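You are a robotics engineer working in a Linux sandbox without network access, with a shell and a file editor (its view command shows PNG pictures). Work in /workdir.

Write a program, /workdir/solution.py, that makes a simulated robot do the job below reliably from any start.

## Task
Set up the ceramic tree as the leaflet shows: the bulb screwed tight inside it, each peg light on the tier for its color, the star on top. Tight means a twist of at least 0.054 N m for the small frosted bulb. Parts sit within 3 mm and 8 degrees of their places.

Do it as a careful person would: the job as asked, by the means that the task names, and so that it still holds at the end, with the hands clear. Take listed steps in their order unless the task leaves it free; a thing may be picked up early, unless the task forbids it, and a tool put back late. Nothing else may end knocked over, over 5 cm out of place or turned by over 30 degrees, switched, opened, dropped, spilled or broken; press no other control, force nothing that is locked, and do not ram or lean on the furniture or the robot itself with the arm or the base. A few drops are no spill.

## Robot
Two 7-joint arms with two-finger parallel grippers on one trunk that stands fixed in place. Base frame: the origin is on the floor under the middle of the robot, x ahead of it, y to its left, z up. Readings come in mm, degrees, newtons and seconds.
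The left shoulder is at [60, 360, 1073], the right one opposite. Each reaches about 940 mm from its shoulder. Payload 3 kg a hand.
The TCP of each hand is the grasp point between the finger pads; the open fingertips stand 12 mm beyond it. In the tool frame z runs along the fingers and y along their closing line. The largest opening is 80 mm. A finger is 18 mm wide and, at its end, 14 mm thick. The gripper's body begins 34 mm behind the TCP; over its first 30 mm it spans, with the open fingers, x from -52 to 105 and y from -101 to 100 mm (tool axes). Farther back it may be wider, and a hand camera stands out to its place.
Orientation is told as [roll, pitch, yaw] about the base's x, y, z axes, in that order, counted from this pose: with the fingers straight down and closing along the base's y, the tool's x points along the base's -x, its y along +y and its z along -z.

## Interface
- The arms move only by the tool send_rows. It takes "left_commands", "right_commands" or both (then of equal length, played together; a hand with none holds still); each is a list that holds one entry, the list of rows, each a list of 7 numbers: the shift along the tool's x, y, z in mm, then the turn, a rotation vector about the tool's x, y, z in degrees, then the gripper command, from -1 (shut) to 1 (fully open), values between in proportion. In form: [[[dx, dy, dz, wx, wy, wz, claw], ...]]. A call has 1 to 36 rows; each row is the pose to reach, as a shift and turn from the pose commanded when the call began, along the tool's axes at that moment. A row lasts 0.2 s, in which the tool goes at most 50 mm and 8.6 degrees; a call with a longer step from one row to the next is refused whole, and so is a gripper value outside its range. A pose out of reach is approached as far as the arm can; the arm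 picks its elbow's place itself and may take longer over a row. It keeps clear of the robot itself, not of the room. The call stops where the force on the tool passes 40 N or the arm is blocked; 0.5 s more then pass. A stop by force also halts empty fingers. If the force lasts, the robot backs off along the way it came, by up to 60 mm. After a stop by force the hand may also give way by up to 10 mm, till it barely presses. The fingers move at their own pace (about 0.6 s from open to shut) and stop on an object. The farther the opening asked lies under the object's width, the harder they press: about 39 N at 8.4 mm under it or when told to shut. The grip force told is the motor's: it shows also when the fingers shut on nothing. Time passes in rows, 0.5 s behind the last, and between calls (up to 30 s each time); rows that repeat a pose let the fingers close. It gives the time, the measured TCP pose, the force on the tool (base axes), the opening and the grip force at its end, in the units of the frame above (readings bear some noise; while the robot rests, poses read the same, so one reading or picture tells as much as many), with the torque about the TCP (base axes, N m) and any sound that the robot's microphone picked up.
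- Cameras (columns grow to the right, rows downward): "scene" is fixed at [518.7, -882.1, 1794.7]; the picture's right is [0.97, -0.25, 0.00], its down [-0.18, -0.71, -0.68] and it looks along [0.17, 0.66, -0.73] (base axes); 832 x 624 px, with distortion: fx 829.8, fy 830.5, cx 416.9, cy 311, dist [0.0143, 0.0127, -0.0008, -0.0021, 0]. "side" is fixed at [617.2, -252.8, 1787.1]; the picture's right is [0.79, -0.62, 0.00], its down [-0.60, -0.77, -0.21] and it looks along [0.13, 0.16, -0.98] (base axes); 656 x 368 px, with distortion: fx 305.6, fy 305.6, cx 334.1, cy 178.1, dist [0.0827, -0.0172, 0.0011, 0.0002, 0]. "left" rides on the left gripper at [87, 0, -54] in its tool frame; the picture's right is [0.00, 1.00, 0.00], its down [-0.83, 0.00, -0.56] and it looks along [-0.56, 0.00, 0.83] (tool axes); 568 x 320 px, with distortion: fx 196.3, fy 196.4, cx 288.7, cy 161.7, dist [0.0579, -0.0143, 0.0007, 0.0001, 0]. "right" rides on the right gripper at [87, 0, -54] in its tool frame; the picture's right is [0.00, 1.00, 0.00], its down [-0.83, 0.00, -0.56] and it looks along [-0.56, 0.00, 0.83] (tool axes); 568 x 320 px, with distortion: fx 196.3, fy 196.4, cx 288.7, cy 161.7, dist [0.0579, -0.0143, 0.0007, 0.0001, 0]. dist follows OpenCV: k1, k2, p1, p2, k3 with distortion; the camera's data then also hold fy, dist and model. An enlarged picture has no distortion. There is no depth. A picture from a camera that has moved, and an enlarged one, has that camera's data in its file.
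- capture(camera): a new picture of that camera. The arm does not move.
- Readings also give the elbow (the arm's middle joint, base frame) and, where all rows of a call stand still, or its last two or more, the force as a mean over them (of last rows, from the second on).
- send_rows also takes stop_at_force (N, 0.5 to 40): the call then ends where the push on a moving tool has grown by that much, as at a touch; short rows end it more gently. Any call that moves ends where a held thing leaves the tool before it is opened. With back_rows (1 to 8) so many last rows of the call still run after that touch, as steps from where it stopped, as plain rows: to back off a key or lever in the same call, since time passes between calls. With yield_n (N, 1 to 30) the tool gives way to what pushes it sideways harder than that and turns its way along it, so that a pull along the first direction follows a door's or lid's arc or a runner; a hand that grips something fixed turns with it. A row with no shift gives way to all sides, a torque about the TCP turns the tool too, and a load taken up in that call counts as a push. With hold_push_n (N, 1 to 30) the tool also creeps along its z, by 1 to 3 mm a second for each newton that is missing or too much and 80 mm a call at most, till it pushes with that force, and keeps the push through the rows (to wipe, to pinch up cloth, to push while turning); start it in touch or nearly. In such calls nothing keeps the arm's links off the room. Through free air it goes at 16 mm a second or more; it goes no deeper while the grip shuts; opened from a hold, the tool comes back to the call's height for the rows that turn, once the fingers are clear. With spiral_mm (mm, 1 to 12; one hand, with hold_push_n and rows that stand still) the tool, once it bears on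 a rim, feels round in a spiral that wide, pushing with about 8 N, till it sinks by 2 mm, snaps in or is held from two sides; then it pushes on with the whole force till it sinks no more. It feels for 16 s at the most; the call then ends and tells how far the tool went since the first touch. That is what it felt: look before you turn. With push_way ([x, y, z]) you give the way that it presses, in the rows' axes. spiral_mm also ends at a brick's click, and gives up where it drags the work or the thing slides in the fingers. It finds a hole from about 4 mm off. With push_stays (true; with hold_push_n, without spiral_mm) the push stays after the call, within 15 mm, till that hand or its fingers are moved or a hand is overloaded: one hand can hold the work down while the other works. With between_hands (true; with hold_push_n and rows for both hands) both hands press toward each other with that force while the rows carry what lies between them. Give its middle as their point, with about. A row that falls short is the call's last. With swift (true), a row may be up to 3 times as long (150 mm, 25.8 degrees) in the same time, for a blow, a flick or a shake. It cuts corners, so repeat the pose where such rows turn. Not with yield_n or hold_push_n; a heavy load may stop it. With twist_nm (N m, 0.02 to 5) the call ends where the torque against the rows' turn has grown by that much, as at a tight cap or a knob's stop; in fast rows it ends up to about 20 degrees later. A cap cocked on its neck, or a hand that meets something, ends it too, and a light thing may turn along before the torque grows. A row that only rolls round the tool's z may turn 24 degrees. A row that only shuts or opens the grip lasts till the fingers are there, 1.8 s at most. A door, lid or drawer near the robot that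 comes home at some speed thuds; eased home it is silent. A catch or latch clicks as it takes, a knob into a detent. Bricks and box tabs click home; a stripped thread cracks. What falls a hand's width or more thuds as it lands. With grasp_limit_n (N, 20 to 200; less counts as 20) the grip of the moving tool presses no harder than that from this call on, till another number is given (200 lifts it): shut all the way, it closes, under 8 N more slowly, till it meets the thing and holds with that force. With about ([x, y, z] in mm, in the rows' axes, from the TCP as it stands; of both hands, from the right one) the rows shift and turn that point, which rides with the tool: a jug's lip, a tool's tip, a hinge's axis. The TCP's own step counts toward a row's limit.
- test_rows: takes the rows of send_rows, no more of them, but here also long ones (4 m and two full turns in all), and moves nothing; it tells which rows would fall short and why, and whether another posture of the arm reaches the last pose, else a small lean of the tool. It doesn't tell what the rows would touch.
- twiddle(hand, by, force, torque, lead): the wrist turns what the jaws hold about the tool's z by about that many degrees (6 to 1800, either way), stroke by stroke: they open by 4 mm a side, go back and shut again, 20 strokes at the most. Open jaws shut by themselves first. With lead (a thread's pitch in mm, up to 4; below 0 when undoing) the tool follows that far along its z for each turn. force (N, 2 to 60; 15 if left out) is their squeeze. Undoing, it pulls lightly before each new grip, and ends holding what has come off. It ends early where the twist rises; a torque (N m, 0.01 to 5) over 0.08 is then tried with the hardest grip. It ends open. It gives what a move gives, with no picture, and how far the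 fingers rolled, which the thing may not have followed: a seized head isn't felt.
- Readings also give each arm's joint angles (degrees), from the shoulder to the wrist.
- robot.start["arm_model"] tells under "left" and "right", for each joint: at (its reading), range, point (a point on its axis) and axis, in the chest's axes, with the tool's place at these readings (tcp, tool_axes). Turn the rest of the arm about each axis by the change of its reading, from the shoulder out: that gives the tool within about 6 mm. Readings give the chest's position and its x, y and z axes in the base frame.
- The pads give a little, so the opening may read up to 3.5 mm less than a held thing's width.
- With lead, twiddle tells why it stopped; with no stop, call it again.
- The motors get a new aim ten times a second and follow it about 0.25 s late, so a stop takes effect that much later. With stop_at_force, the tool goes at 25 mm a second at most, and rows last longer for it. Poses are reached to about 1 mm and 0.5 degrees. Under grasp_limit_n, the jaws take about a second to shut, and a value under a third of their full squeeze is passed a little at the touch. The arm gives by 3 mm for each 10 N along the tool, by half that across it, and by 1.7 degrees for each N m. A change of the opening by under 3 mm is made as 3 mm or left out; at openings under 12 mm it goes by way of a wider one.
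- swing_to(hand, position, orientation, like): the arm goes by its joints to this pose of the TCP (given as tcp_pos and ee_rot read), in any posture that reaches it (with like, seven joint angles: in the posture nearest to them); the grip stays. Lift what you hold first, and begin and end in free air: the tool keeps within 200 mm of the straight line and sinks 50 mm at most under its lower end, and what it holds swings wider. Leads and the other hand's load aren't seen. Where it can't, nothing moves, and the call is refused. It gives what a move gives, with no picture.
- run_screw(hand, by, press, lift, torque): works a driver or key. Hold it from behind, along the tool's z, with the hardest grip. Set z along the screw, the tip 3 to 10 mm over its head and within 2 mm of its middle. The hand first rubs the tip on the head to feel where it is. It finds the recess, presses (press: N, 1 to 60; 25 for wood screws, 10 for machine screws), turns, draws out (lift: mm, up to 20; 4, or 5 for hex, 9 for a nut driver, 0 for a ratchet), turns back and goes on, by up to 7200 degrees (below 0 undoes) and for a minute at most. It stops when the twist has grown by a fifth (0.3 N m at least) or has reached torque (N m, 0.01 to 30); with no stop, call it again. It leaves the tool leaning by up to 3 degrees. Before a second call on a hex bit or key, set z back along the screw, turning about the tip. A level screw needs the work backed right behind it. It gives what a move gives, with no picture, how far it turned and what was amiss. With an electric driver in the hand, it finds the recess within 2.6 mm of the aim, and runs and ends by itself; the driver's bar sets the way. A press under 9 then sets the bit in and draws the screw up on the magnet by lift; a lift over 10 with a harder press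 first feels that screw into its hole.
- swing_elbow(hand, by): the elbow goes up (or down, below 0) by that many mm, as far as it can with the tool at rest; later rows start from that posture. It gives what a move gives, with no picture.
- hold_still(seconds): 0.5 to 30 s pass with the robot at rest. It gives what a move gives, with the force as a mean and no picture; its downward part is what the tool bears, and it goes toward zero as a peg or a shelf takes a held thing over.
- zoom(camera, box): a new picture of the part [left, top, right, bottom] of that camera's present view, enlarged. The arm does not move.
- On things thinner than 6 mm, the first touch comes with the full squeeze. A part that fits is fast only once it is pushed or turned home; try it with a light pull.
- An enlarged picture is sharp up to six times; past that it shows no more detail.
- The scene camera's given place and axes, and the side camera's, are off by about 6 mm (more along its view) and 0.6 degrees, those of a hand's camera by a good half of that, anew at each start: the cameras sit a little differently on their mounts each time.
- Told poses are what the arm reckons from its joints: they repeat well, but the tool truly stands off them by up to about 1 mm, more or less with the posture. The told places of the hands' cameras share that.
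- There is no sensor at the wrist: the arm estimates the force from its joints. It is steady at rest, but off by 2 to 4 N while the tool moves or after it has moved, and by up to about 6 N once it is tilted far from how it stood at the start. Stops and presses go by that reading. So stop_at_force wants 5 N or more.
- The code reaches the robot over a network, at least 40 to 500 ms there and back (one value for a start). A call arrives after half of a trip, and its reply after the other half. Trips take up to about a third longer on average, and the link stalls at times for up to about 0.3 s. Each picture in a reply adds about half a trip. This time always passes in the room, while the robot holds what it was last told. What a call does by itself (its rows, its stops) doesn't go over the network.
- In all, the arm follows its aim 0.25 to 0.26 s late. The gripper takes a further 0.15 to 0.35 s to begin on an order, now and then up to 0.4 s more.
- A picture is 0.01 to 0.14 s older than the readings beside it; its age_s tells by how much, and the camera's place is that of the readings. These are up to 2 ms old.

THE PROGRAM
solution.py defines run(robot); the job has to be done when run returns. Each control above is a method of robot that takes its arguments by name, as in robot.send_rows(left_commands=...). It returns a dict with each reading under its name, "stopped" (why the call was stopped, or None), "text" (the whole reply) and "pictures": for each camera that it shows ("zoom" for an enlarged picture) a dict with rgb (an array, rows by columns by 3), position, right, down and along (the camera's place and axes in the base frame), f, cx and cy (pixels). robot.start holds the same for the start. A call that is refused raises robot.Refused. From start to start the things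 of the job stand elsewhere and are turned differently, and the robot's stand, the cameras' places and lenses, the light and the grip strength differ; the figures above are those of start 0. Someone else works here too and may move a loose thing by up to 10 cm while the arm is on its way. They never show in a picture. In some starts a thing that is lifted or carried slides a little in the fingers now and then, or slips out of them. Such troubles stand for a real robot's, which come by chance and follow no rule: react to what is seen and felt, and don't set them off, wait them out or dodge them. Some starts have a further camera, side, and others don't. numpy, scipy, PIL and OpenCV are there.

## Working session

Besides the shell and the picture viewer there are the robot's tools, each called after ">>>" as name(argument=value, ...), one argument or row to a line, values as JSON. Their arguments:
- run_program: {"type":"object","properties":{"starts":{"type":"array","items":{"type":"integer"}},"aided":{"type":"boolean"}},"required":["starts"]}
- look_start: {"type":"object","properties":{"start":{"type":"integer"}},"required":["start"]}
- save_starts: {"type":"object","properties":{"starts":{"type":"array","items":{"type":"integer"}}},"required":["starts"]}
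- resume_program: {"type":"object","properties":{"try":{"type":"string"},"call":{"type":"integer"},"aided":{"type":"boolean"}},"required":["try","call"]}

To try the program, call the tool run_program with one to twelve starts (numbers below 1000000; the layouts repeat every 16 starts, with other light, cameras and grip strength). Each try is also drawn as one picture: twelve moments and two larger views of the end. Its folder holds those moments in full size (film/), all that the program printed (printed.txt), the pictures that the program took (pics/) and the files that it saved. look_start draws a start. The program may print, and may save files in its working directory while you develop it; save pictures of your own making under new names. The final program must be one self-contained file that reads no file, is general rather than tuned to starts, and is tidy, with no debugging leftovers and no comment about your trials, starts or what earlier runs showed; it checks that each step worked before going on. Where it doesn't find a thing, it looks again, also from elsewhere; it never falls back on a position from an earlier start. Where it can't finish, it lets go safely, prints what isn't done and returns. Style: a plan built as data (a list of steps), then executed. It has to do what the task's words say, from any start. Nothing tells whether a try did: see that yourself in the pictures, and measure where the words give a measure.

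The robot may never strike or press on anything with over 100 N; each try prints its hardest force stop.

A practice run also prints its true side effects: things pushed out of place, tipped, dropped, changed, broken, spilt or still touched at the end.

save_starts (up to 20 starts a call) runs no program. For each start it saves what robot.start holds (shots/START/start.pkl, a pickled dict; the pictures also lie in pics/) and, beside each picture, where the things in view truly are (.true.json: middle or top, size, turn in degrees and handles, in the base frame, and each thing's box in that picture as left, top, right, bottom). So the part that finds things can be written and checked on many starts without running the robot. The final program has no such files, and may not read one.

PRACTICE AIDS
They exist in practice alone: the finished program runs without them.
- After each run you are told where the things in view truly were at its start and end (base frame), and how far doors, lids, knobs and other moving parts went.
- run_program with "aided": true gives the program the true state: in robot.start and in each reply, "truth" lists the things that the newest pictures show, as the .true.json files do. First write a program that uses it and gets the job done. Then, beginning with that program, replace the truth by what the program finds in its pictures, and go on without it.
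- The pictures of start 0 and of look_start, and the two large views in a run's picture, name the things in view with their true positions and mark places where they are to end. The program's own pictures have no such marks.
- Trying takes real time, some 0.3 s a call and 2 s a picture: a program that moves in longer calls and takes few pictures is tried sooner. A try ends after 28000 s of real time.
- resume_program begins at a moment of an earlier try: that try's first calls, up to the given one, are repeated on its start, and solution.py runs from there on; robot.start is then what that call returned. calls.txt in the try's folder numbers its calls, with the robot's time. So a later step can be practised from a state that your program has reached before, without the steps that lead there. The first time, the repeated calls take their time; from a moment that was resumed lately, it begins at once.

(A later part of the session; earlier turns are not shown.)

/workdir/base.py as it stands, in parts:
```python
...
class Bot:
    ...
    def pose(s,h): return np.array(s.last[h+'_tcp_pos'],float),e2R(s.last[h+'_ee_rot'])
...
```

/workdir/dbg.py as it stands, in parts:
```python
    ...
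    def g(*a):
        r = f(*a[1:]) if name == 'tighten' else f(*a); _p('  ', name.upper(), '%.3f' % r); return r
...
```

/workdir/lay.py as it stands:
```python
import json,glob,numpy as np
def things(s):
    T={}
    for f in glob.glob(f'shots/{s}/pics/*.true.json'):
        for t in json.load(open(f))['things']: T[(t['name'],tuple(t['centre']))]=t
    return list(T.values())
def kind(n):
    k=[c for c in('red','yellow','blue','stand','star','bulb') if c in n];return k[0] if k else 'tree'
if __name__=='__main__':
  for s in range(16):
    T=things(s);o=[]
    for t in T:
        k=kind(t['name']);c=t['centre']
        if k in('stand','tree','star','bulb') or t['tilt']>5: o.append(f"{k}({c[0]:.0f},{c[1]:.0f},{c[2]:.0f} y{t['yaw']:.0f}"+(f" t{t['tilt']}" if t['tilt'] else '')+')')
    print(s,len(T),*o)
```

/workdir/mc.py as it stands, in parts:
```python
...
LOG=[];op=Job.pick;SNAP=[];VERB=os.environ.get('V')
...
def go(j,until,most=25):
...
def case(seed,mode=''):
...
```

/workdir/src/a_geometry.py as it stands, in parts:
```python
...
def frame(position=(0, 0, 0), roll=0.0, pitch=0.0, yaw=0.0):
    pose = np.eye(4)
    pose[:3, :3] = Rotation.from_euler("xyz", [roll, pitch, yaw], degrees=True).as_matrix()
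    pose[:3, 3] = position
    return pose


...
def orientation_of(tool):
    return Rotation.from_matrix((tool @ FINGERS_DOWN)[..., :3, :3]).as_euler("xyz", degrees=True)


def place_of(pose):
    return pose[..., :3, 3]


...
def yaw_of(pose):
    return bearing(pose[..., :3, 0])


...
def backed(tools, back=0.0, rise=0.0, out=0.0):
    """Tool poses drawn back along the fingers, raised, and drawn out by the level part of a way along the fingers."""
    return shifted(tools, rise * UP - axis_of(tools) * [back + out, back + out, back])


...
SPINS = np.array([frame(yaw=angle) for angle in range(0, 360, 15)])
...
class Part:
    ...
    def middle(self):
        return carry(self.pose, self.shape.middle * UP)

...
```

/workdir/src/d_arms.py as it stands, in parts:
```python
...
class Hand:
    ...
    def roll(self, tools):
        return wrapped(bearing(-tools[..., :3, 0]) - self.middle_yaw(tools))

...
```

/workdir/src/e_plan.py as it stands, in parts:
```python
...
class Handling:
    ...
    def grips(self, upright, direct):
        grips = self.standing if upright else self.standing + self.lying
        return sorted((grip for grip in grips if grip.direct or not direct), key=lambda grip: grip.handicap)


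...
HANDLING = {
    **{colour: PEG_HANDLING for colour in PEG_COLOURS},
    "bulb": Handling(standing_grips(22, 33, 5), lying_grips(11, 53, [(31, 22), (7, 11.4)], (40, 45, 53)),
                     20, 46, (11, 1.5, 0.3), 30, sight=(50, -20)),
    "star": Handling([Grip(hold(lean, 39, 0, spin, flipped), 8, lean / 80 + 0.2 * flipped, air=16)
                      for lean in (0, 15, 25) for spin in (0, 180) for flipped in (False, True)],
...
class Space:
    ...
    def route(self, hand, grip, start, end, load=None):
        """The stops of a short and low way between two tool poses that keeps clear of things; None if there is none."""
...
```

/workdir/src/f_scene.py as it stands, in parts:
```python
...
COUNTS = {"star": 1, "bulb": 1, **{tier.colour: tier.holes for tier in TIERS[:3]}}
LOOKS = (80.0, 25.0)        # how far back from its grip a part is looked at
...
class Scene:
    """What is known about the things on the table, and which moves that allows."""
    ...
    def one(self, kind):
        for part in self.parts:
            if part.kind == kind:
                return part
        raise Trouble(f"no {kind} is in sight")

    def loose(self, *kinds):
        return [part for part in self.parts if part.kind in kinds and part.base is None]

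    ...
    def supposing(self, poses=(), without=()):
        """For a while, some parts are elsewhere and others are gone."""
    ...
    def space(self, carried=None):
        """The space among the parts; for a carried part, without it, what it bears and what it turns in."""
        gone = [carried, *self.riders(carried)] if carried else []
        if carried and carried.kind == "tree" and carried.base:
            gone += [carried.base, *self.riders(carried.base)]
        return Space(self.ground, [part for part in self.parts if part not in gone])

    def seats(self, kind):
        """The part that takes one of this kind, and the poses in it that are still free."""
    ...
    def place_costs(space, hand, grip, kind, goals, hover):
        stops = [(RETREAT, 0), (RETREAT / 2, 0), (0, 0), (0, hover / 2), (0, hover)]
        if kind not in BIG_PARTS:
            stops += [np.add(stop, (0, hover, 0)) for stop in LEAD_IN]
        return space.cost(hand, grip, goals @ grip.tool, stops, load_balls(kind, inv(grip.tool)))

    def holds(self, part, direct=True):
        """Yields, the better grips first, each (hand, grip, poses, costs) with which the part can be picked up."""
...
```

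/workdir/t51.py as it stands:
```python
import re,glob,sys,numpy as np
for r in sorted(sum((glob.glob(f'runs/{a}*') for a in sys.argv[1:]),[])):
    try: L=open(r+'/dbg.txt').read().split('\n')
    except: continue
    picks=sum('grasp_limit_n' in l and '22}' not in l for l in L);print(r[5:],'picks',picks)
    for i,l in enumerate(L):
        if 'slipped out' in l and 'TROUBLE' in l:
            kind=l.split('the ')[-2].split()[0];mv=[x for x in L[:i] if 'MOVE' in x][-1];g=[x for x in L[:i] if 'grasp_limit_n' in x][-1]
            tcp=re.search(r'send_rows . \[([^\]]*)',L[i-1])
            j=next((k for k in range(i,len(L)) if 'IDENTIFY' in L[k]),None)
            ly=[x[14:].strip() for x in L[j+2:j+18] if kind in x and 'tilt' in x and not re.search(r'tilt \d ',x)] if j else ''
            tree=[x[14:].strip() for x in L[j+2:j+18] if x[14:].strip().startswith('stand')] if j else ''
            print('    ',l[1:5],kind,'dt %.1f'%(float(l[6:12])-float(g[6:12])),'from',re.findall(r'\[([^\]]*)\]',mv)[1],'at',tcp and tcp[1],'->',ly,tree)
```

```bash
cd /workdir; cat mc.py; cat mock.py
```

```text
"""drop Monte-Carlo: mc.py snap | mc.py run seed count [mode]"""
exec(open('mock.py').read().split("if __name__")[0])
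import copy,os
SC=pickle.load(open('tmp/scenes.pkl','rb'))
class V: eye=np.zeros(3)
Hand.zoom=lambda s,box:V;Hand.calibrate=lambda s:True
Job.locate=lambda *a,**k:None;Job.check_load=lambda *a:None
Job.sits_well=lambda *a:True;Job.bulb_excess=lambda s:0;Job.height_over=lambda *a:0
Job.identify=lambda s,v:True;Job.survey=lambda s:setattr(s,'surveyed',True);Job.look_round=lambda s,p:[V]
LOG=[];op=Job.pick;SNAP=[];VERB=os.environ.get('V')
def state(j): return dict(site=j.site,tight=j.tight,parts=[(p.kind,p.pose,j.scene.parts.index(p.base) if p.base else None) for p in j.scene.parts],h=j.scene.ground.height)
def make(n,st=None):
    rob=Mock(n);j=Job(rob);rob.job=j;fill(j.scene,SC[n]);j.calibrate();j.surveyed=True
    if st:
        P=[Part(k,p,examined=True) for k,p,b in st['parts']]
        for p,(_,_,b) in zip(P,st['parts']): p.base=None if b is None else P[b]
        j.scene.parts=P;j.site=st['site'];j.tight=st['tight']
    return j
def pick(s,m):
    LOG.append(f"{m.hand.name[0].upper()}{m.part.kind[:4]}{'>' if m.base else '~'}{m.cost:.1f}")
    if VERB: print('   ',LOG[-1],place_of(m.take),orientation_of(m.take),'->',place_of(m.give),orientation_of(m.give))
    if m.part.kind not in BIG_PARTS: SNAP.append((state(s),s.scene.parts.index(m.part),place_of(m.take),place_of(m.give)))
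    return op(s,m)
Job.pick=pick
def go(j,until,most=25):
    plan=plan_for(j);tr=0
    for _ in range(most):
        step=next((s for s in plan if not s.done()),None)
        if step is None or until(): return True
        try: step.act()
        except Trouble as t:
            LOG.append('!'+str(t).replace(' ','_'));tr+=1;j.recover()
            if tr>1: return False
    return False
def rest(j,part,xy,head,tilt,rng):
    s=j.scene;g=s.ground
    if part.kind=='star': R=frame(yaw=head)@frame(pitch=90)@frame(yaw=90)
    else: R=frame(pitch=tilt if part.kind!='bulb' else 98,yaw=head)
    R=R@frame(-part.shape.middle*UP);R=shifted(R,-lowest_point(R,part.shape.balls)*UP)
    gone=[part];others=np.vstack([g.balls()[1:]]+[p.balls() for p in s.parts if p not in gone])
    for k in range(400):
        at=xy+(rng.normal(size=2)*k*0.12 if k else 0)
        for z in (0,BOARD_LOW,BOARD_HIGH):
            loc=[carry(inv(b.pose),[*at,0])[:2] for b in g.boards]
            top=max([0]+[BOARD_LOW for b,l in zip(g.boards,loc) if np.all(abs(l)<b.half)]+[BOARD_HIGH for b,l in zip(g.boards,loc) if np.all(abs(l-b.filling[b.filling[:,2]>10][:,:2].mean(0))<np.ptp(b.filling[b.filling[:,2]>10][:,:2],axis=0)/2+2)])
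            if z!=top: continue
            part.pose=shifted(R,[*at,g.height+z]);B=part.balls()
            if (cdist(B[:,:3],others[:,:3])-B[:,3:]-others[:,3]).min()>-0.8 and all(norm(at-place_of(p.pose)[:2])>45 for p in s.parts if p.kind in BIG_PARTS): return z
    return None
def case(seed,mode=''):
    S=pickle.load(open('tmp/snaps.pkl','rb'));rng=np.random.default_rng(seed)
    while True:
        n,(st,k,a,b)=S[rng.integers(len(S))];kind=st['parts'][k][0]
        if mode in('bulb','star') and kind!=mode or mode in('near','peg') and kind not in PEG_COLOURS: continue
        j=make(n,st);part=j.scene.parts[k];d=(b-a)[:2];xy=a[:2]+unit(d)*min(rng.uniform(0,170),norm(d))+rng.normal(size=2)*35
        if mode=='near':
            if not j.mounted('tree'): continue
            t=rng.uniform(0,6.28);xy=place_of(j.scene.one('stand').pose)[:2]+rng.uniform(70,140)*np.array([np.cos(t),np.sin(t)])
        if j.scene.ground.inside(np.r_[xy,0])[0]<8: continue
        z=rest(j,part,xy,rng.uniform(0,360),rng.choice([87,93,93,109]),rng)
        if z is not None: return n,j,part,z
if __name__=='__main__' and sys.argv[1]=='snap':
    out=[]
    for n in range(16):
        j=make(n);LOG.clear();SNAP.clear();t=time.time();ok=go(j,lambda:False,120);out+=[(n,x) for x in SNAP];print(n,ok,'%.0f'%(time.time()-t),*LOG,flush=True)
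    pickle.dump(out,open('tmp/snaps.pkl','wb'))
elif __name__=='__main__':
    seeds=list(map(int,sys.argv[2].split(','))) if sys.argv[3]=='0' else range(int(sys.argv[2]),int(sys.argv[2])+int(sys.argv[3]))
    for seed in seeds:
        n,j,part,z=case(seed,sys.argv[4] if len(sys.argv)>4 else '');LOG.clear();t=time.time();m=part.middle;off=(m-place_of(j.scene.one('stand').pose))[:2];hd=bearing(axis_of(part.pose));tm=j.mounted('tree')
        ok=go(j,lambda:part.base is not None or (part.kind in PEG_COLOURS and j.mounted('tree') and j.scene.ready(part) and not j.mounted(part.kind) and len(j.scene.loose(part.kind))>1) ,45)
        print(seed,'OK  ' if ok else 'FAIL','L%d'%n,part.kind,m[:2].round(),'z',z,'head %.0f'%hd,'tilt %.0f'%tilt_of(part.pose),'off r%.0f b%.0f'%(norm(off),bearing(off)),'T' if tm else '-','%.0fs'%(time.time()-t),*LOG[-6:],flush=True)
import sys,time,pickle,glob,json
SRC=''.join(open(f).read() for f in sorted(glob.glob('src/*.py')))
exec(SRC)
import lay
np.set_printoptions(precision=1,suppress=True,linewidth=170)
class Mock:
    class Refused(Exception): pass
    def __init__(s,n):
        s.start=pickle.load(open(f'shots/{n}/start.pkl','rb'));s.r={k:v for k,v in s.start.items() if k!='pictures'};s.r['stopped']=None;s.calls=0;s.rows=0
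    def send_rows(s,left_commands=None,right_commands=None,**k):
        h='left' if left_commands else 'right';R=np.array((left_commands or right_commands)[0]);assert len(R)<=36
        d=np.diff(np.vstack([np.zeros(7),R]),axis=0);rot=Rotation.from_rotvec(np.vstack([np.zeros(3),R[:,3:6]]),degrees=True)
        assert norm(d[:,:3],axis=1).max()<=50 and np.degrees((rot[:-1].inv()*rot[1:]).magnitude()).max()<=8.6,d
        T=tool_frame(s.r[h+'_tcp_pos'],s.r[h+'_ee_rot']);M=frame(R[-1,:3]);M[:3,:3]=rot[-1].as_matrix();T=T@M
        s.r=dict(s.r);s.r[h+'_tcp_pos']=place_of(T);s.r[h+'_ee_rot']=orientation_of(T);hand=[x for x in s.job.hands if x.name==h][0]
        s.r[h+'_width']=max((R[-1,6]+1)*40,hand.grip.width);s.r[h+'_contact_force']=[0,0,0];s.r[h+'_ft_torque']=[0,0,.2*(R[-1,6]<-.9)];s.calls+=1;s.rows+=len(R);return s.r
    def test_rows(s,**k): return {}
    def twiddle(s,by,**k): return {**s.r,'fingers rolled':by}
def true_parts(n):
    out=[]
    for t in lay.things(n):
        k=lay.kind(t['name']);c=np.array(t['centre'],float);H={'stand':24,'tree':98.5,'star':29.5,'bulb':26.5}.get(k,19.5)
        if t['tilt']<5: p=frame([*c[:2],t['foot_top_z'][0]],yaw=t['yaw'])
        else: p=frame(c,pitch=t['tilt'],yaw=AXES.get((n,k),0))@frame(-H*UP)
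        out.append(Part(k,p))
    return out
def fill(s,sc):
    P,G=sc;s.parts=[Part(k,p) for k,p in P];g=Ground.__new__(Ground);g.__dict__.update(G);s.ground=g
    B=[]
    for b in G['boards']:
        x=Board.__new__(Board);x.__dict__.update(b);B.append(x)
    g.boards=B;g.far_end=max(p.middle[0] for p in s.parts)+85;s.level(g.height)
if __name__=='__main__':
  SC=pickle.load(open('tmp/scenes.pkl','rb'))
  for n in map(int,sys.argv[1].split(',')):
    rob=Mock(n);t0=time.time();LOG=[]
    oi=Job.__init__
    def init(s,r): oi(s,r);rob.job=s
    Job.__init__=init
    Hand.zoom=lambda s,box:None;Hand.calibrate=lambda s:True
    def identify(s,views):
        if s.scene.parts: return True
        fill(s.scene,SC[n]);return True
    Job.identify=identify;Job.locate=lambda *a,**k:None;Job.check_load=lambda *a:None
    Job.sits_well=lambda *a:True;Job.bulb_excess=lambda s:(s.look_round(s.scene.one('bulb')),0)[1];Job.height_over=lambda *a:0
    class V: eye=np.zeros(3)
    Hand.zoom=lambda s,box:V
    op=Job.pick
    def pick(s,m):
        T=m.take;G=m.goal@m.grip.tool
        LOG.append(f"{m.hand.name[0].upper()}{m.part.kind[:4]}{'>' if m.base else '~'}{m.cost:.1f}")
        if len(sys.argv)>2: print(f'  {time.time()-t0:5.1f}',m.hand.name,m.part.kind,'seat' if m.base else 'PARK',place_of(T),orientation_of(T),'->',place_of(G),orientation_of(G),'%.2f'%m.cost,m.grip.skew)
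        return op(s,m)
    Job.pick=pick
    run(rob);Job.pick=op;Job.__init__=oi
    j=rob.job;print(n,'OK' if j.mounted('star') else 'FAIL','site',j.site,'t%.0f'%(time.time()-t0),'calls',rob.calls,'rows',rob.rows,*LOG)
```

```bash
cd /workdir; cat src/d_arms.py; cat src/a_geometry.py | sed -n 1,288p
```

```text
# ------------------------------------------------------------------------------------------------ arms

UPPER_ARM, FOREARM, WRIST_OFFSET, HAND_LENGTH = 326.6, 392.7, 88.0, 207.0
WIDE_BOX = [133, 34, 445, 210]      # the part of a hand's picture that shows the table but not the fingers
FINGER_BOX = [194, 196, 384, 303]   # the part that shows the fingers


class Trouble(Exception):
    """Something did not go as planned."""


def camera_of(picture):
    camera = frame(picture["position"])
    camera[:3, :3] = Rotation.from_matrix(np.transpose([picture[way] for way in ("right", "down", "along")])).as_matrix()
    return camera


class Hand:
    """One arm with its gripper and camera."""

    def __init__(self, robot, name):
        self.robot, self.name, self.side = robot, name, 1 if name == "left" else -1
        self.shoulder = np.add(robot.start["chest position"], robot.start["arm_model"][name]["point"][1])
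        self.home = tool_frame(self.shoulder + [430, 90 * self.side, 30])
        self.note(robot.start)
        self.aim = self.tool    # the pose that the arm holds to, which is what rows count from
        self.lens = robot.start["pictures"][name]
        self.mount = inv(self.tool) @ camera_of(self.lens)
        self.gain = self.home_joints = None
        self.opening = min(self.width, 80.0)
        self.grip = Grip(np.eye(4), 0, air=50)
        self.load = self.grasp = self.source = None
        self.way_out, self.mishaps = [], []

    def note(self, reply):
        self.reply = reply
        self.tool = tool_frame(self.reading("tcp_pos"), self.reading("ee_rot"))
        self.width = float(self.reading("width"))

    def reading(self, name):
        return np.array(self.reply[f"{self.name}_{name}"], float)

    def call(self, control, **arguments):
        try:
            reply = getattr(self.robot, control)(**arguments)
        except self.robot.Refused as refusal:
            raise Trouble(f"{control} was refused: {refusal}") from refusal
        if "clock" in reply:
            self.note(reply)
        return reply

    def joints(self, tools):
        """Roughly where the wrist and the elbow are for these tool poses."""
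        along = axis_of(tools)
        flange = place_of(tools) - HAND_LENGTH * along - self.shoulder
        wrist = flange - WRIST_OFFSET * unit(flange - along * np.sum(flange * along, -1, keepdims=True))
        span, line = norm(wrist, axis=-1, keepdims=True), unit(wrist)
        run = (UPPER_ARM ** 2 - FOREARM ** 2 + span ** 2) / (2 * span)
        elbow = line * run + unit(UP - line * line[..., 2:]) * np.sqrt(np.maximum(UPPER_ARM ** 2 - run ** 2, 0))
        return self.shoulder + wrist, self.shoulder + elbow

    def middle_yaw(self, tools):
        """The yaw at which the last joint is in the middle of its range."""
        return bearing(place_of(tools) - self.shoulder) - 45 * self.side

    def roll(self, tools):
        return wrapped(bearing(-tools[..., :3, 0]) - self.middle_yaw(tools))

    def strain(self, tools):
        """How awkward these poses are for the arm: near 0 at ease, infinite out of reach."""
        wrist, elbow = self.joints(tools)
        span, roll = norm(wrist - self.shoulder, axis=-1), np.abs(self.roll(tools))
        forward = np.sum(axis_of(tools) * unit((wrist - self.shoulder) * [1, 1, 0]), axis=-1)
        bend = elevation(wrist - elbow) + np.degrees(np.arctan2(-axis_of(tools)[..., 2], forward)) - 12
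        cost = np.interp(span, [680, 704, 716], [0, 0.6, 2]) + (roll / 150) ** 4 + np.maximum(5 - bend, 0) / 50
        return np.where((span < 716) & (roll < 152) & (bend > -24), cost, np.inf)

    @contextmanager
    def minding(self, tool):
        """Remembers this tool pose if there is trouble."""
        try:
            yield
        except Trouble:
            self.mishaps.append(tool)
            raise

    def wariness(self, tools):
        """A cost for poses like those at which something went wrong before."""
        gaps = [apart(tools, mishap) for mishap in self.mishaps]
        return sum(1.2 * np.exp(-(shift / 25) ** 2 - (turn / 20) ** 2) for shift, turn in gaps)

    def path(self, stops, step, turn):
        """Poses on eased straight legs from the first stop through the others, at most `step` and `turn` apart."""
        stops = np.array(stops)
        values = np.c_[place_of(stops), orientation_of(stops)[:, :2], self.middle_yaw(stops) + self.roll(stops)]
        legs = []
        for start, end in zip(values, values[1:]):
            count = int(1.5 * max(norm(end[:3] - start[:3]) / step, norm(end[3:] - start[3:]) / turn)) + 1
            share = np.arange(1, count + 1)[:, None] / count
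            legs.append(start + (end - start) * share ** 2 * (3 - 2 * share))
        values = np.vstack(legs)
        poses = shifted(np.tile(np.eye(4), (len(values), 1, 1)), values[:, :3])
        poses[:, :3, :3] = Rotation.from_euler("xyz", values[:, 3:], degrees=True).as_matrix()
        return poses @ FINGERS_DOWN

    def rows(self, poses):
        relative = inv(self.aim) @ np.array(poses)
        turns = Rotation.from_matrix(relative[:, :3, :3]).as_rotvec(degrees=True)
        for before, turn in zip(turns, turns[1:]):
            if norm(turn - before) > 180:
                turn -= 360 * unit(turn)
        return np.c_[place_of(relative), turns, np.full(len(turns), self.opening / 40 - 1)]

    def act(self, control, **arguments):
        """Runs a control after which the arm holds to where it has come."""
        reply = self.call(control, **arguments)
        self.aim = self.tool
        return reply

    def send(self, poses, **options):
        """Sends poses as rows, and tells why the arm stopped if it did."""
        short = max(apart(self.tool, poses[-1])) < 25
        stopped = self.act("send_rows", **{f"{self.name}_commands": [self.rows(poses).tolist()]}, **options)["stopped"]
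        if not (stopped or "hold_push_n" in options):
            if short or self.force() > 7:
                self.aim = poses[-1]
            elif self.miss(poses[-1]) < 2.5:
                self.aim = blend(poses[-1], self.tool, 0.25)
        return stopped

    def can_follow(self, stops):
        poses = self.path([self.tool, *stops], 60, 25)
        rows = self.rows(poses)[np.unique(np.linspace(0, len(poses) - 1, 36).round().astype(int))]
        with suppress(Trouble):
            reply = self.call("test_rows", **{f"{self.name}_commands": [rows.tolist()]})
            return f"{self.name} hand would fall short" not in reply
        return True

    def force(self):
        return norm(self.reading("contact_force"))

    def miss(self, tool):
        return norm(place_of(self.tool) - place_of(tool))

    def at_home(self):
        return max(apart(self.tool, self.home)) < 13

    def move(self, *stops, speed=40.0, exact=False):
        """Goes through the stops at up to `speed` mm a row; if `exact`, it makes up for what it missed the last by."""
        poses = [*self.path([self.tool, *stops], speed, 8.0), stops[-1], stops[-1]]
        while poses:
            count = np.sum(np.cumsum(norm(self.rows(poses[:36])[:, 3:6], axis=1) > 170) == 0)
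            stopped = self.send(poses[:count])
            if self.load and (self.width < 3 or "left the tool" in (stopped or "")):
                kind, self.load = self.load.kind, None
                raise Trouble(f"the {kind} part slipped out of the fingers")
            if stopped or self.miss(poses[count - 1]) > 12 or self.force() > 22:
                raise Trouble(f"the {self.name} arm was held up")
            poses = poses[count:]
        if exact and self.miss(stops[-1]) > 1.1:
            self.aim = self.tool
            self.send([stops[-1]] * 2)

    def feel_to(self, tool):
        """Goes slowly to a pose, or till the tool touches something."""
        self.send(self.path([self.tool, tool], max(3, self.miss(tool) / 20), 8.0), stop_at_force=7)

    def set_fingers(self, opening, **options):
        self.opening = opening
        self.send([self.aim] * 4, **options)

    def ease_posture(self):
        """At home: brings the joints back to how they first stood there."""
        joints = self.reading("joint angles")
        if self.home_joints is None:
            self.home_joints = joints
        elif np.abs(joints - self.home_joints).max() > 15:
            self.act("swing_to", hand=self.name, position=place_of(self.home).tolist(), orientation=[0, 0, 0],
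                     like=self.home_joints.tolist())

    def zoom(self, box):
        picture = self.call("zoom", camera=self.name, box=[int(round(side)) for side in box])["pictures"]["zoom"]
        if self.gain is None:
            self.gain = 1 / table_colour(picture["rgb"].astype(np.float32))
        load = Part(self.load.kind, self.tool @ self.grasp).hulls() if self.load else []
        return View(picture, self.tool @ self.mount, self.tool, self.gain, self.width, load)

    def look(self, points, margin):
        """An enlarged picture that shows these points and `margin` mm round them."""
        local = carry(inv(self.tool @ self.mount), points)
        scale = self.lens["f"] / np.maximum(local[:, 2:], 30)
        pixels = local[:, :2] * scale + [self.lens["cx"], self.lens["cy"]]
        low, high = (pixels - margin * scale).min(0), (pixels + margin * scale).max(0)
        size = np.array(self.lens["rgb"].shape[1::-1])
        half = size * np.clip(np.max((high - low) / size), 1 / 6, 1) / 2
        middle = np.clip((low + high) / 2, half, size - half)
        return self.zoom([*(middle - half), *(middle + half)])

    def calibrate(self):
        """Finds how the camera truly sits on the gripper, and tells whether that worked."""
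        if self.gain is None:
            self.zoom(WIDE_BOX)
        mount, agreed = true_mount(self.zoom(FINGER_BOX))
        if agreed > 0.6:
            self.mount = mount
        return agreed > 0.6
"""Sets up the ceramic tree: bulb into the stand, tree on the stand, peg lights by colour, star on top.

Everything is found with the two hand cameras.  Lengths are in mm, angles in degrees, poses are 4 x 4 matrices.
"""
import itertools
from contextlib import contextmanager, suppress
from dataclasses import dataclass

import cv2
import numpy as np
from numpy.linalg import inv, norm
from scipy import ndimage
from scipy.spatial import cKDTree
from scipy.spatial.distance import cdist
from scipy.spatial.transform import Rotation


# ------------------------------------------------------------------------------------------------ geometry

UP = np.array([0.0, 0.0, 1.0])
FINGERS_DOWN = np.diag([-1.0, 1.0, -1.0, 1.0])


def frame(position=(0, 0, 0), roll=0.0, pitch=0.0, yaw=0.0):
    pose = np.eye(4)
    pose[:3, :3] = Rotation.from_euler("xyz", [roll, pitch, yaw], degrees=True).as_matrix()
    pose[:3, 3] = position
    return pose


def tool_frame(position, orientation=(0, 0, 0)):
    """The tool pose for a position and an orientation as the robot tells them."""
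    return frame(position, *orientation) @ FINGERS_DOWN


def orientation_of(tool):
    return Rotation.from_matrix((tool @ FINGERS_DOWN)[..., :3, :3]).as_euler("xyz", degrees=True)


def place_of(pose):
    return pose[..., :3, 3]


def axis_of(pose):
    return pose[..., :3, 2]


def tilt_of(pose):
    return np.degrees(np.arccos(np.clip(pose[..., 2, 2], -1, 1)))


def yaw_of(pose):
    return bearing(pose[..., :3, 0])


def bearing(vector):
    return np.degrees(np.arctan2(vector[..., 1], vector[..., 0]))


def wrapped(angle, period=360.0):
    return (angle + period / 2) % period - period / 2


def unit(vectors):
    return vectors / np.maximum(norm(vectors, axis=-1, keepdims=True), 1e-9)


def carry(pose, points):
    """Points given in the frame `pose`, told in the frame that `pose` is given in."""
    return np.asarray(points, float) @ np.swapaxes(pose[..., :3, :3], -1, -2) + (
        place_of(pose) if pose.ndim == 2 else place_of(pose)[..., None, :])


def shifted(pose, offset):
    pose = pose.copy()
    pose[..., :3, 3] += offset
    return pose


def backed(tools, back=0.0, rise=0.0, out=0.0):
    """Tool poses drawn back along the fingers, raised, and drawn out by the level part of a way along the fingers."""
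    return shifted(tools, rise * UP - axis_of(tools) * [back + out, back + out, back])


def apart(poses, pose):
    """How far poses are from another one: in mm and in degrees."""
    cosine = (np.sum(poses[..., :3, :3] * pose[:3, :3], axis=(-1, -2)) - 1) / 2
    return norm(place_of(poses) - place_of(pose), axis=-1), np.degrees(np.arccos(np.clip(cosine, -1, 1)))


def blend(pose, other, share):
    """The pose that lies this share of the way to the other one."""
    step = inv(pose) @ other
    step[:3, :3] = Rotation.from_rotvec(share * Rotation.from_matrix(step[:3, :3]).as_rotvec()).as_matrix()
    step[:3, 3] *= share
    return pose @ step


def elevation(vector):
    return np.degrees(np.arcsin(unit(vector)[..., 2]))


def lattice(*spans):
    """All points of a grid; each span is (half width, step)."""
    return np.array(list(itertools.product(*(np.arange(-half, half + 0.01, step) for half, step in spans))))


SPINS = np.array([frame(yaw=angle) for angle in range(0, 360, 15)])


def ring(radius, height, count, phase=0.0):
    angles = np.radians(phase + np.arange(count) * 360 / count)
    return np.c_[radius * np.cos(angles), radius * np.sin(angles), np.full(count, float(height))]


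def lathe(*profile):
    """The points of a round piece with the given (height, radius) profile."""
    return np.vstack([ring(radius, height, 24) for height, radius in profile])


def block(low, high):
    return np.array(list(itertools.product(*zip(low, high))), float)


def balls_at(points, radius):
    points = np.atleast_2d(points)
    return np.c_[points, np.broadcast_to(radius, len(points))]


def ball_ring(radius, height, size):
    return balls_at(ring(radius, height, int(np.ceil(2 * np.pi * radius / size))), size)


def lowest_point(poses, balls):
    return np.min(carry(poses, balls[:, :3])[..., 2] - balls[:, 3], axis=-1)


def ball_row(*profile):
    return np.array([[0, 0, height, radius] for height, radius in profile], float)


# ------------------------------------------------------------------------------------------------ the kit

@dataclass
class Shape:
    """A part in its own frame: the origin is at its foot, z runs up its axis."""
    pieces: list    # (colour, points of a convex piece): what it looks like
    cores: list     # (colour, balls inside it): what to search for
    balls: np.ndarray   # balls that fill it: what to keep clear of
    middle: float   # the height of its thickest place
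    lookalikes: tuple = ()      # turns after which it looks much the same from afar


@dataclass
class Tier:
    """A white star-shaped rim of the tree with the holes that stand on its tips."""
    colour: str
    holes: int
    tips: int
    phase: float
    tip_radius: float
    notch_radius: float
    height: float
    hole_radius: float
    hole_height: float

    def rim(self, angles):
        """The line where the green glaze meets the white rim."""
        from_tip = np.abs(wrapped(angles - self.phase, 360 / self.tips)) * self.tips / 180
        share = np.interp(from_tip, np.linspace(0, 1, 6), [1, 0.78, 0.49, 0.232, 0.058, 0])
        radius = self.notch_radius + share * (self.tip_radius - self.notch_radius)
        turn = np.radians(angles)
        return np.c_[radius * np.cos(turn), radius * np.sin(turn), np.full(len(turn), self.height)]

    def mouths(self):
        return ring(self.hole_radius, self.hole_height, self.holes, self.phase)


TIERS = [
    Tier("red", 5, 10, 54, 83.6, 66.9, 28.4, 78.2, 38.4),
    Tier("yellow", 4, 8, 45, 63.7, 50.9, 74.3, 58.0, 84.1),
    Tier("blue", 3, 6, 30, 44.8, 35.7, 118.2, 39.1, 128.0),
    Tier("star", 1, 6, 30, 25.7, 21.5, 159.2, 0.0, 196.7),
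]
PEG_COLOURS = ("red", "yellow", "blue")
BIG_PARTS = ("stand", "tree")
STEM = 11.0             # how deep a peg or the star sinks into its hole
TREE_SEAT = 34.0        # the tree's foot above the stand's
RIM_TOP, SOCKET_TOP = 42.5, 48.0
BULB_LOOSE = 42.0       # the bulb's foot above the stand's before and after it is screwed in
BULB_HOME = 34.0
BULB_LEAD = 2.6
BULB_TWIST = 0.054
STAND_DOTS = ring(55.3, 20.5, 12)
BOARD_LOW, BOARD_HIGH = 9.0, 22.0


def peg_shape(colour):
    balls = ball_row((2.4, 2.4), (6, 2.4), (9.5, 2.4), (15, 5.6), (18, 5.9), (22, 5.8), (26, 5.0), (30, 4.2),
                     (34, 2.6), (37.5, 1.4))
    stem = lathe((0, 1.4), (1, 2.4), (11, 2.4))
    body = lathe((11, 4.9), (14, 5.8), (22, 5.9), (30.5, 4.3), (39, 0.9))
    return Shape([(colour, stem), (colour, body)], [(colour, balls[1:9] * [1, 1, 1, 0.85])], balls, 19.0,
                 (frame(39 * UP, roll=180),))


def bulb_shape():
    base = ball_row((5, 5), (8.5, 5.7), (12, 5.7))
    glass = ball_row((20, 7), (26, 10), (31, 11), (36, 10.7), (42, 8), (48, 5))
    pieces = [("brass", lathe((0, 0.8), (0.7, 2.6), (2.2, 4.3), (4.3, 5.5), (15.7, 5.5))),
              ("white", lathe((16, 5.7), (25, 10.9), (37, 11), (52, 4.6), (53, 3.1)))]
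    cores = [("white", glass * [1, 1, 1, 0.7]), ("brass", base * [1, 1, 1, 0.6])]
    return Shape(pieces, cores, np.vstack([base, glass]), 31.0)


def star_shape():
    middle, side = 37.2 * UP, np.array([0, 1, 0])
    tips, notches = ring(21, 0, 5, 90)[:, [0, 2, 1]], ring(10, 0, 5, 54)[:, [0, 2, 1]]
    pieces = []
    for k, tip in enumerate(tips):
        arm = np.array([tip, tip * 0.93, notches[k], notches[(k + 1) % 5], [0, 0, 0]])
        half = np.outer([3.2, 3.75, 3.75, 3.75, 3.75], side)
        pieces.append(("yellow", middle + np.vstack([arm + half, arm - half])))
    pieces += [("yellow", lathe(*profile)) for profile in
               ([(0, 1.4), (1, 2.4), (11, 2.4)], [(11, 6), (14, 6)], [(14, 4), (28, 4)])]
    inner = balls_at(middle + np.vstack([tips * 0.3, tips * 0.6]), 4.0)
    balls = np.vstack([inner, balls_at(middle + tips * 0.85, 4.0), ball_row((5, 2.4), (13, 6), (20, 4), (26, 4))])
    cores = [("yellow", np.vstack([ball_row((37.2, 4)), inner]) * [1, 1, 1, 0.7])]
    return Shape(pieces, cores, balls, 37.2, [frame(middle, pitch=72 * k) @ frame(-middle) for k in range(1, 5)])


def stand_shape():
    pieces = [("black", lathe((34, 11), (SOCKET_TOP, 11))), ("white", lathe((0, 66), (12, 66), (RIM_TOP, 44.5)))]
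    balls = [ball_ring(*row) for row in
             ((59, 7, 7), (42, 9, 9), (24, 9, 9), (6, 9, 9), (50, 18, 8),
             (41.2, 31, 4), (41.2, 39, 3.5), (31, 27, 7), (19, 27, 7), (6, 43, 5))]
    return Shape(pieces, [], np.vstack(balls), 41.0)


def tree_shape():
    pieces, balls = [], []
    for tier, above in zip(TIERS, [66.0, 110.0, 152.0, 185.0]):
        rim = tier.rim(tier.phase + np.arange(tier.tips * 8) * 45 / tier.tips)
        pieces.append(("green", np.vstack([rim, rim * [1.05, 1.05, 1] - 7 * UP, ring(tier.notch_radius / 2, above, 12)])))
        balls.append(balls_at(rim - 4 * UP, 4.5))
        balls += [balls_at(rim[::2] * [share, share, 1] + rise * UP, 6.0) for share, rise in ((0.8, 4), (0.62, 15))]
        if tier.hole_radius:
            balls += [balls_at(tier.mouths() - sink * UP, 6.5) for sink in (5, 9)]
    pieces += [("green", lathe((0, 36.5), (25, 36.5))), ("green", lathe((184, 9), (197, 9)))]
    balls += [ball_ring(30, 8, 7), ball_ring(5, 193, 4), ball_row((187, 9))]
    return Shape(pieces, [], np.vstack(balls), 80.0)


SHAPES = {**{colour: peg_shape(colour) for colour in PEG_COLOURS},
          "bulb": bulb_shape(), "star": star_shape(), "stand": stand_shape(), "tree": tree_shape()}


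@dataclass(eq=False)
class Part:
    kind: str
    pose: np.ndarray
    base: "Part" = None     # the part that it has been set into
    examined: bool = False  # whether it was looked at closely where it is now

    @property
    def shape(self):
        return SHAPES[self.kind]

    @property
    def middle(self):
        return carry(self.pose, self.shape.middle * UP)

    @property
    def upright(self):
        return tilt_of(self.pose) < 12

    def balls(self):
        return balls_at(carry(self.pose, self.shape.balls[:, :3]), self.shape.balls[:, 3])

    def lowest(self):
        return lowest_point(self.pose, self.shape.balls)

    def hulls(self):
        return [carry(self.pose, points) for _, points in self.shape.pieces]


def hulls_of(parts):
    return [hull for part in parts for hull in part.hulls()]
```

```bash
cd /workdir; cat > mc5.py <<'E'
exec(open('mc.py').read().split("if __name__=='__main__' and")[0])
seed=int(sys.argv[1]);n,j,part,z=case(seed,sys.argv[2] if len(sys.argv)>2 else '')
s=j.scene
print(n,part.kind,part.middle,[ (p.kind,p.middle.round()) for p in s.loose(*COUNTS)], s.one('stand').pose[:3,3])
ob=Scene.best_turn
def bt(s,parts,limit):
    r=ob(s,parts,limit);print('best_turn',limit,None if r is None else yaw_of(r),'now',yaw_of(s.one('tree').pose));return r
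Scene.best_turn=bt
ow=Scene.way
def way(s,m):
    r=ow(s,m)
    if not r:
        hand,grip,part=m.hand,m.grip,m.part
        there=s.space().route(hand, grip, hand.tool, backed(m.take, LOOKS[0]))
        print('  noway',m.hand.name,m.part.kind,'there' if not there else 'over',place_of(m.take),orientation_of(m.take),place_of(m.give),orientation_of(m.give),'%.2f'%m.cost, 'roll',hand.roll(m.take),hand.roll(m.give))
    return r
Scene.way=way
osm=Scene.seat_moves
def sm(s,part,limit=np.inf):
    r=osm(s,part,limit);print(' seat_moves',part.kind,limit,[round(float(m.cost),1) for m in r[:5]]);return r
Scene.seat_moves=sm
go(j,lambda:part.base is not None,int(os.environ.get('N',5)));print(*LOG)
E
OMP_NUM_THREADS=1 V=1 python3 mc5.py 14
```

```text
2 red [ 687.1 -204.8  780. ] [('star', array([628., 237., 798.])), ('red', array([ 837., -261.,  769.])), ('red', array([ 687., -205.,  780.])), ('red', array([ 578., -229.,  769.])), ('yellow', array([ 617., -153.,  769.])), ('yellow', array([ 620., -300.,  756.])), ('yellow', array([ 748., -219.,  780.])), ('yellow', array([ 797., -168.,  780.])), ('blue', array([602., 116., 769.])), ('blue', array([599., -83., 769.])), ('blue', array([ 798., -218.,  780.]))] [750.1  90.  750.3]
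 seat_moves red 3.5 []
 seat_moves red 3.5 []
 seat_moves red 3.5 [0.4, 0.4, 0.4, 0.6, 0.6]
    Lred>0.4 [ 576.  -222.5  777. ] [  0. -26. -75.] -> [743.8 174.8 838.4] [  0. -26. -72.]
 seat_moves red 3.5 []
 seat_moves red 3.5 []
 seat_moves red 3.5 []
 seat_moves red 3.5 [0.4, 0.4, 0.5, 0.6, 0.6]
best_turn 3.5 134.99999999999997 now -105.00000000000003
    Ltree>0.3 [750.1  90.  981.3] [  0.   0. -15.] -> [750.1  90.  981.3] [   0.    0. -135.]
 seat_moves red 3.5 []
 seat_moves red 3.5 [0.4, 0.4, 0.5, 0.6, 0.6]
    Rred>0.4 [ 834.9 -267.7  777. ] [  0. -26.  75.] -> [736.8   5.8 838.4] [  0. -26.  81.]
 seat_moves red 3.5 []
best_turn 3.5 None now 134.99999999999997
 seat_moves red inf []
best_turn inf None now 134.99999999999997
 seat_moves red inf []
 seat_moves red inf []
 seat_moves red inf []
 seat_moves red inf []
 seat_moves red inf []
 seat_moves red inf []
 seat_moves red inf []
    Rred~2.1 [ 685.9 -206.4  787.9] [ 0.  -0.  50.9] -> [ 698.2 -319.5  764. ] [  0.   0. -15.]
Lred>0.4 Ltree>0.3 Rred>0.4 Rred~2.1
```

```bash
cd /workdir; OMP_NUM_THREADS=1 N=8 V=1 python3 mc5.py 14 | tail -n +26
```

```text
    Rred~2.1 [ 685.9 -206.4  787.9] [ 0.  -0.  50.9] -> [ 698.2 -319.5  764. ] [  0.   0. -15.]
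 seat_moves red 3.5 []
best_turn 3.5 None now 134.99999999999997
 seat_moves red inf []
best_turn inf None now 134.99999999999997
 seat_moves red inf []
 seat_moves red inf []
 seat_moves red inf []
 seat_moves red inf []
 seat_moves red inf []
 seat_moves red inf []
 seat_moves red inf []
    Rred~2.2 [ 698.2 -319.5  764. ] [  0.   0. -15.] -> [ 618.4 -399.   764. ] [  0.   0. -30.]
 seat_moves red 3.5 []
best_turn 3.5 None now 134.99999999999997
 seat_moves red inf []
best_turn inf None now 134.99999999999997
 seat_moves red inf []
 seat_moves red inf []
 seat_moves red inf []
 seat_moves red inf []
 seat_moves red inf []
 seat_moves red inf []
 seat_moves red inf []
    Rred~2.2 [ 618.4 -399.   764. ] [  0.  -0. -30.] -> [ 698.2 -319.5  764. ] [  0.   0. -15.]
Lred>0.4 Ltree>0.3 Rred>0.4 Rred~2.1 Rred~2.2 Rred~2.2
```

```bash
cd /workdir; cat >> mc5.py <<'E'
if os.environ.get('D'):
    tree=s.one('tree');print([(h.name,orientation_of(g.tool).round(),c.min().round(2)) for h,g,_,c in s.holds(part)])
    for pose in frame(place_of(tree.pose), yaw=yaw_of(tree.base.pose)) @ SPINS[::2]:
        with s.supposing([(tree,pose)]):
            space,(_,seats)=s.space(),s.seats(part.kind)
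            print(round(yaw_of(pose)),[(h.name[0],round(float(s.place_costs(space,h,g,part.kind,seats,14.5).min()),1)) for h in j.hands for g in HANDLING[part.kind].grips(False,True)[-3:]])
E
OMP_NUM_THREADS=1 N=5 D=1 python3 mc5.py 14 | tail -n 14
```

```text
Lred>0.4 Ltree>0.3 Rred>0.4 Rred~2.1
[]
45 [('l', 1.0), ('l', inf), ('l', 0.9), ('r', inf), ('r', inf), ('r', inf)]
75 [('l', 1.0), ('l', inf), ('l', 0.9), ('r', 1.2), ('r', 1.6), ('r', 1.1)]
105 [('l', 1.6), ('l', inf), ('l', 1.4), ('r', 1.3), ('r', 1.5), ('r', 1.0)]
135 [('l', 1.3), ('l', 1.6), ('l', 1.2), ('r', 1.3), ('r', 1.5), ('r', 1.1)]
165 [('l', 1.4), ('l', 1.6), ('l', 1.1), ('r', 1.1), ('r', inf), ('r', 1.1)]
-165 [('l', 1.6), ('l', 1.8), ('l', 1.2), ('r', 1.6), ('r', inf), ('r', 0.9)]
-135 [('l', 3.1), ('l', inf), ('l', 2.4), ('r', 2.7), ('r', inf), ('r', 0.9)]
-105 [('l', inf), ('l', inf), ('l', inf), ('r', inf), ('r', inf), ('r', 1.7)]
-75 [('l', inf), ('l', inf), ('l', inf), ('r', inf), ('r', inf), ('r', inf)]
-45 [('l', inf), ('l', inf), ('l', inf), ('r', inf), ('r', inf), ('r', inf)]
-15 [('l', 1.3), ('l', inf), ('l', 1.8), ('r', inf), ('r', inf), ('r', inf)]
15 [('l', 1.0), ('l', inf), ('l', 0.9), ('r', inf), ('r', inf), ('r', inf)]
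```

```bash
cd /workdir; python3 t51.py 0 2>&1 | tail -40; grep -n "109\|def fit_resting" -A0 src/*.py; sed -n '/^def resting_guesses/,/^def search_near/p' src/c_search.py | head -80
```

```text
014_start1 picks 4
015_start1 picks 26
015_start8 picks 29
017_start12 picks 10
017_start3 picks 13
017_start6 picks 10
017_start7 picks 13
018_start1600 picks 12
018_start1603 picks 23
018_start1605 picks 20
018_start1606 picks 24
      469 blue dt 5.3 from  770.6 -269.5  789.3 at  753.5 -137.3  928.6 -> ['blue [ 772.6 -123.6  757.8] tilt 109'] ['stand [738.2  28.  791.1] tilt 0']
018_start1607 picks 20
018_start1612 picks 11
020_start1696 picks 26
      144 red dt 10.7 from 848.6 -75.2 764.9 at  782.1 -388.4  835.  -> ['red [ 720.8 -320.4  755.6] tilt 88', 'red [ 754.8 -356.5  755.6] tilt 93'] ['stand [669.1  52.8 790.6] tilt 0']
      450 yellow dt 4.8 from  718.7 -258.9  787.7 at  708.  -138.1  897.5 -> ['yellow [ 718.3 -164.8  778.2] tilt 98'] ['stand [668.4  53.  791. ] tilt 0']
020_start1697 picks 24
       38 red dt 2.2 from 648.  -43.1 776.  at 647.7 -41.3 823.  -> ['red [624.5 -18.8 755.6] tilt 93'] ['stand [823.1 -43.2 790.7] tilt 0']
020_start1698 picks 18
020_start1700 picks 21
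020_start1701 picks 23
020_start1704 picks 30
      460 yellow dt 5.2 from  577.9 -285.6  776.6 at  579.7 -288.5  988.7 -> ['yellow [ 599.3 -301.7  756.2] tilt 95'] ['stand [708.3 -18.1 791.1] tilt 0']
      690 blue dt 4.5 from  779.1 -268.2  788.  at  768.7 -230.8  865.9 -> ['blue [ 789.1 -311.1  758. ] tilt 109'] ['stand [709.7 -18.9 791.3] tilt 0']
020_start1705 picks 27
      233 red dt 4.5 from  727.5 -324.   787.9 at  724.5 -231.3  861.9 -> ['red [ 683.2 -211.5  756.1] tilt 93', 'red [ 758.8 -203.4  756.1] tilt 87'] ['stand [636.9  -8.9 791.2] tilt 0']
      477 yellow dt 5.2 from  725.8 -374.2  787.4 at  701.9 -250.9  887.2 -> ['yellow [ 710.8 -224.3  757.4] tilt 108'] ['stand [636.1  -8.9 790.7] tilt 0']
020_start1706 picks 22
      527 blue dt 4.0 from  763.7 -170.9  788.  at  759.6 -137.2  862.1 -> ['blue [ 737.9 -127.1  778.2] tilt 87'] ['stand [723.2  82.1 791.3] tilt 0']
020_start1707 picks 23
020_start1709 picks 21
020_start1710 picks 26
020_start1711 picks 31
      186 blue dt 4.7 from 678.5 -58.5 765.5 at  704.2 -149.9  818.7 -> ['blue [746.1 -99.2 758.1] tilt 94'] ['stand [862.9  12.6 793.2] tilt 0']
      450 red dt 1.8 from  725.6 -224.   788.6 at  723.9 -223.4  831.3 -> ['red [ 590.2 -396.3  756.9] tilt 93'] ['stand [733.5  37.8 791.9] tilt 0']
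src/b_vision.py:288:def fit_resting(views, part, others, table, play, reach, like=None):
```

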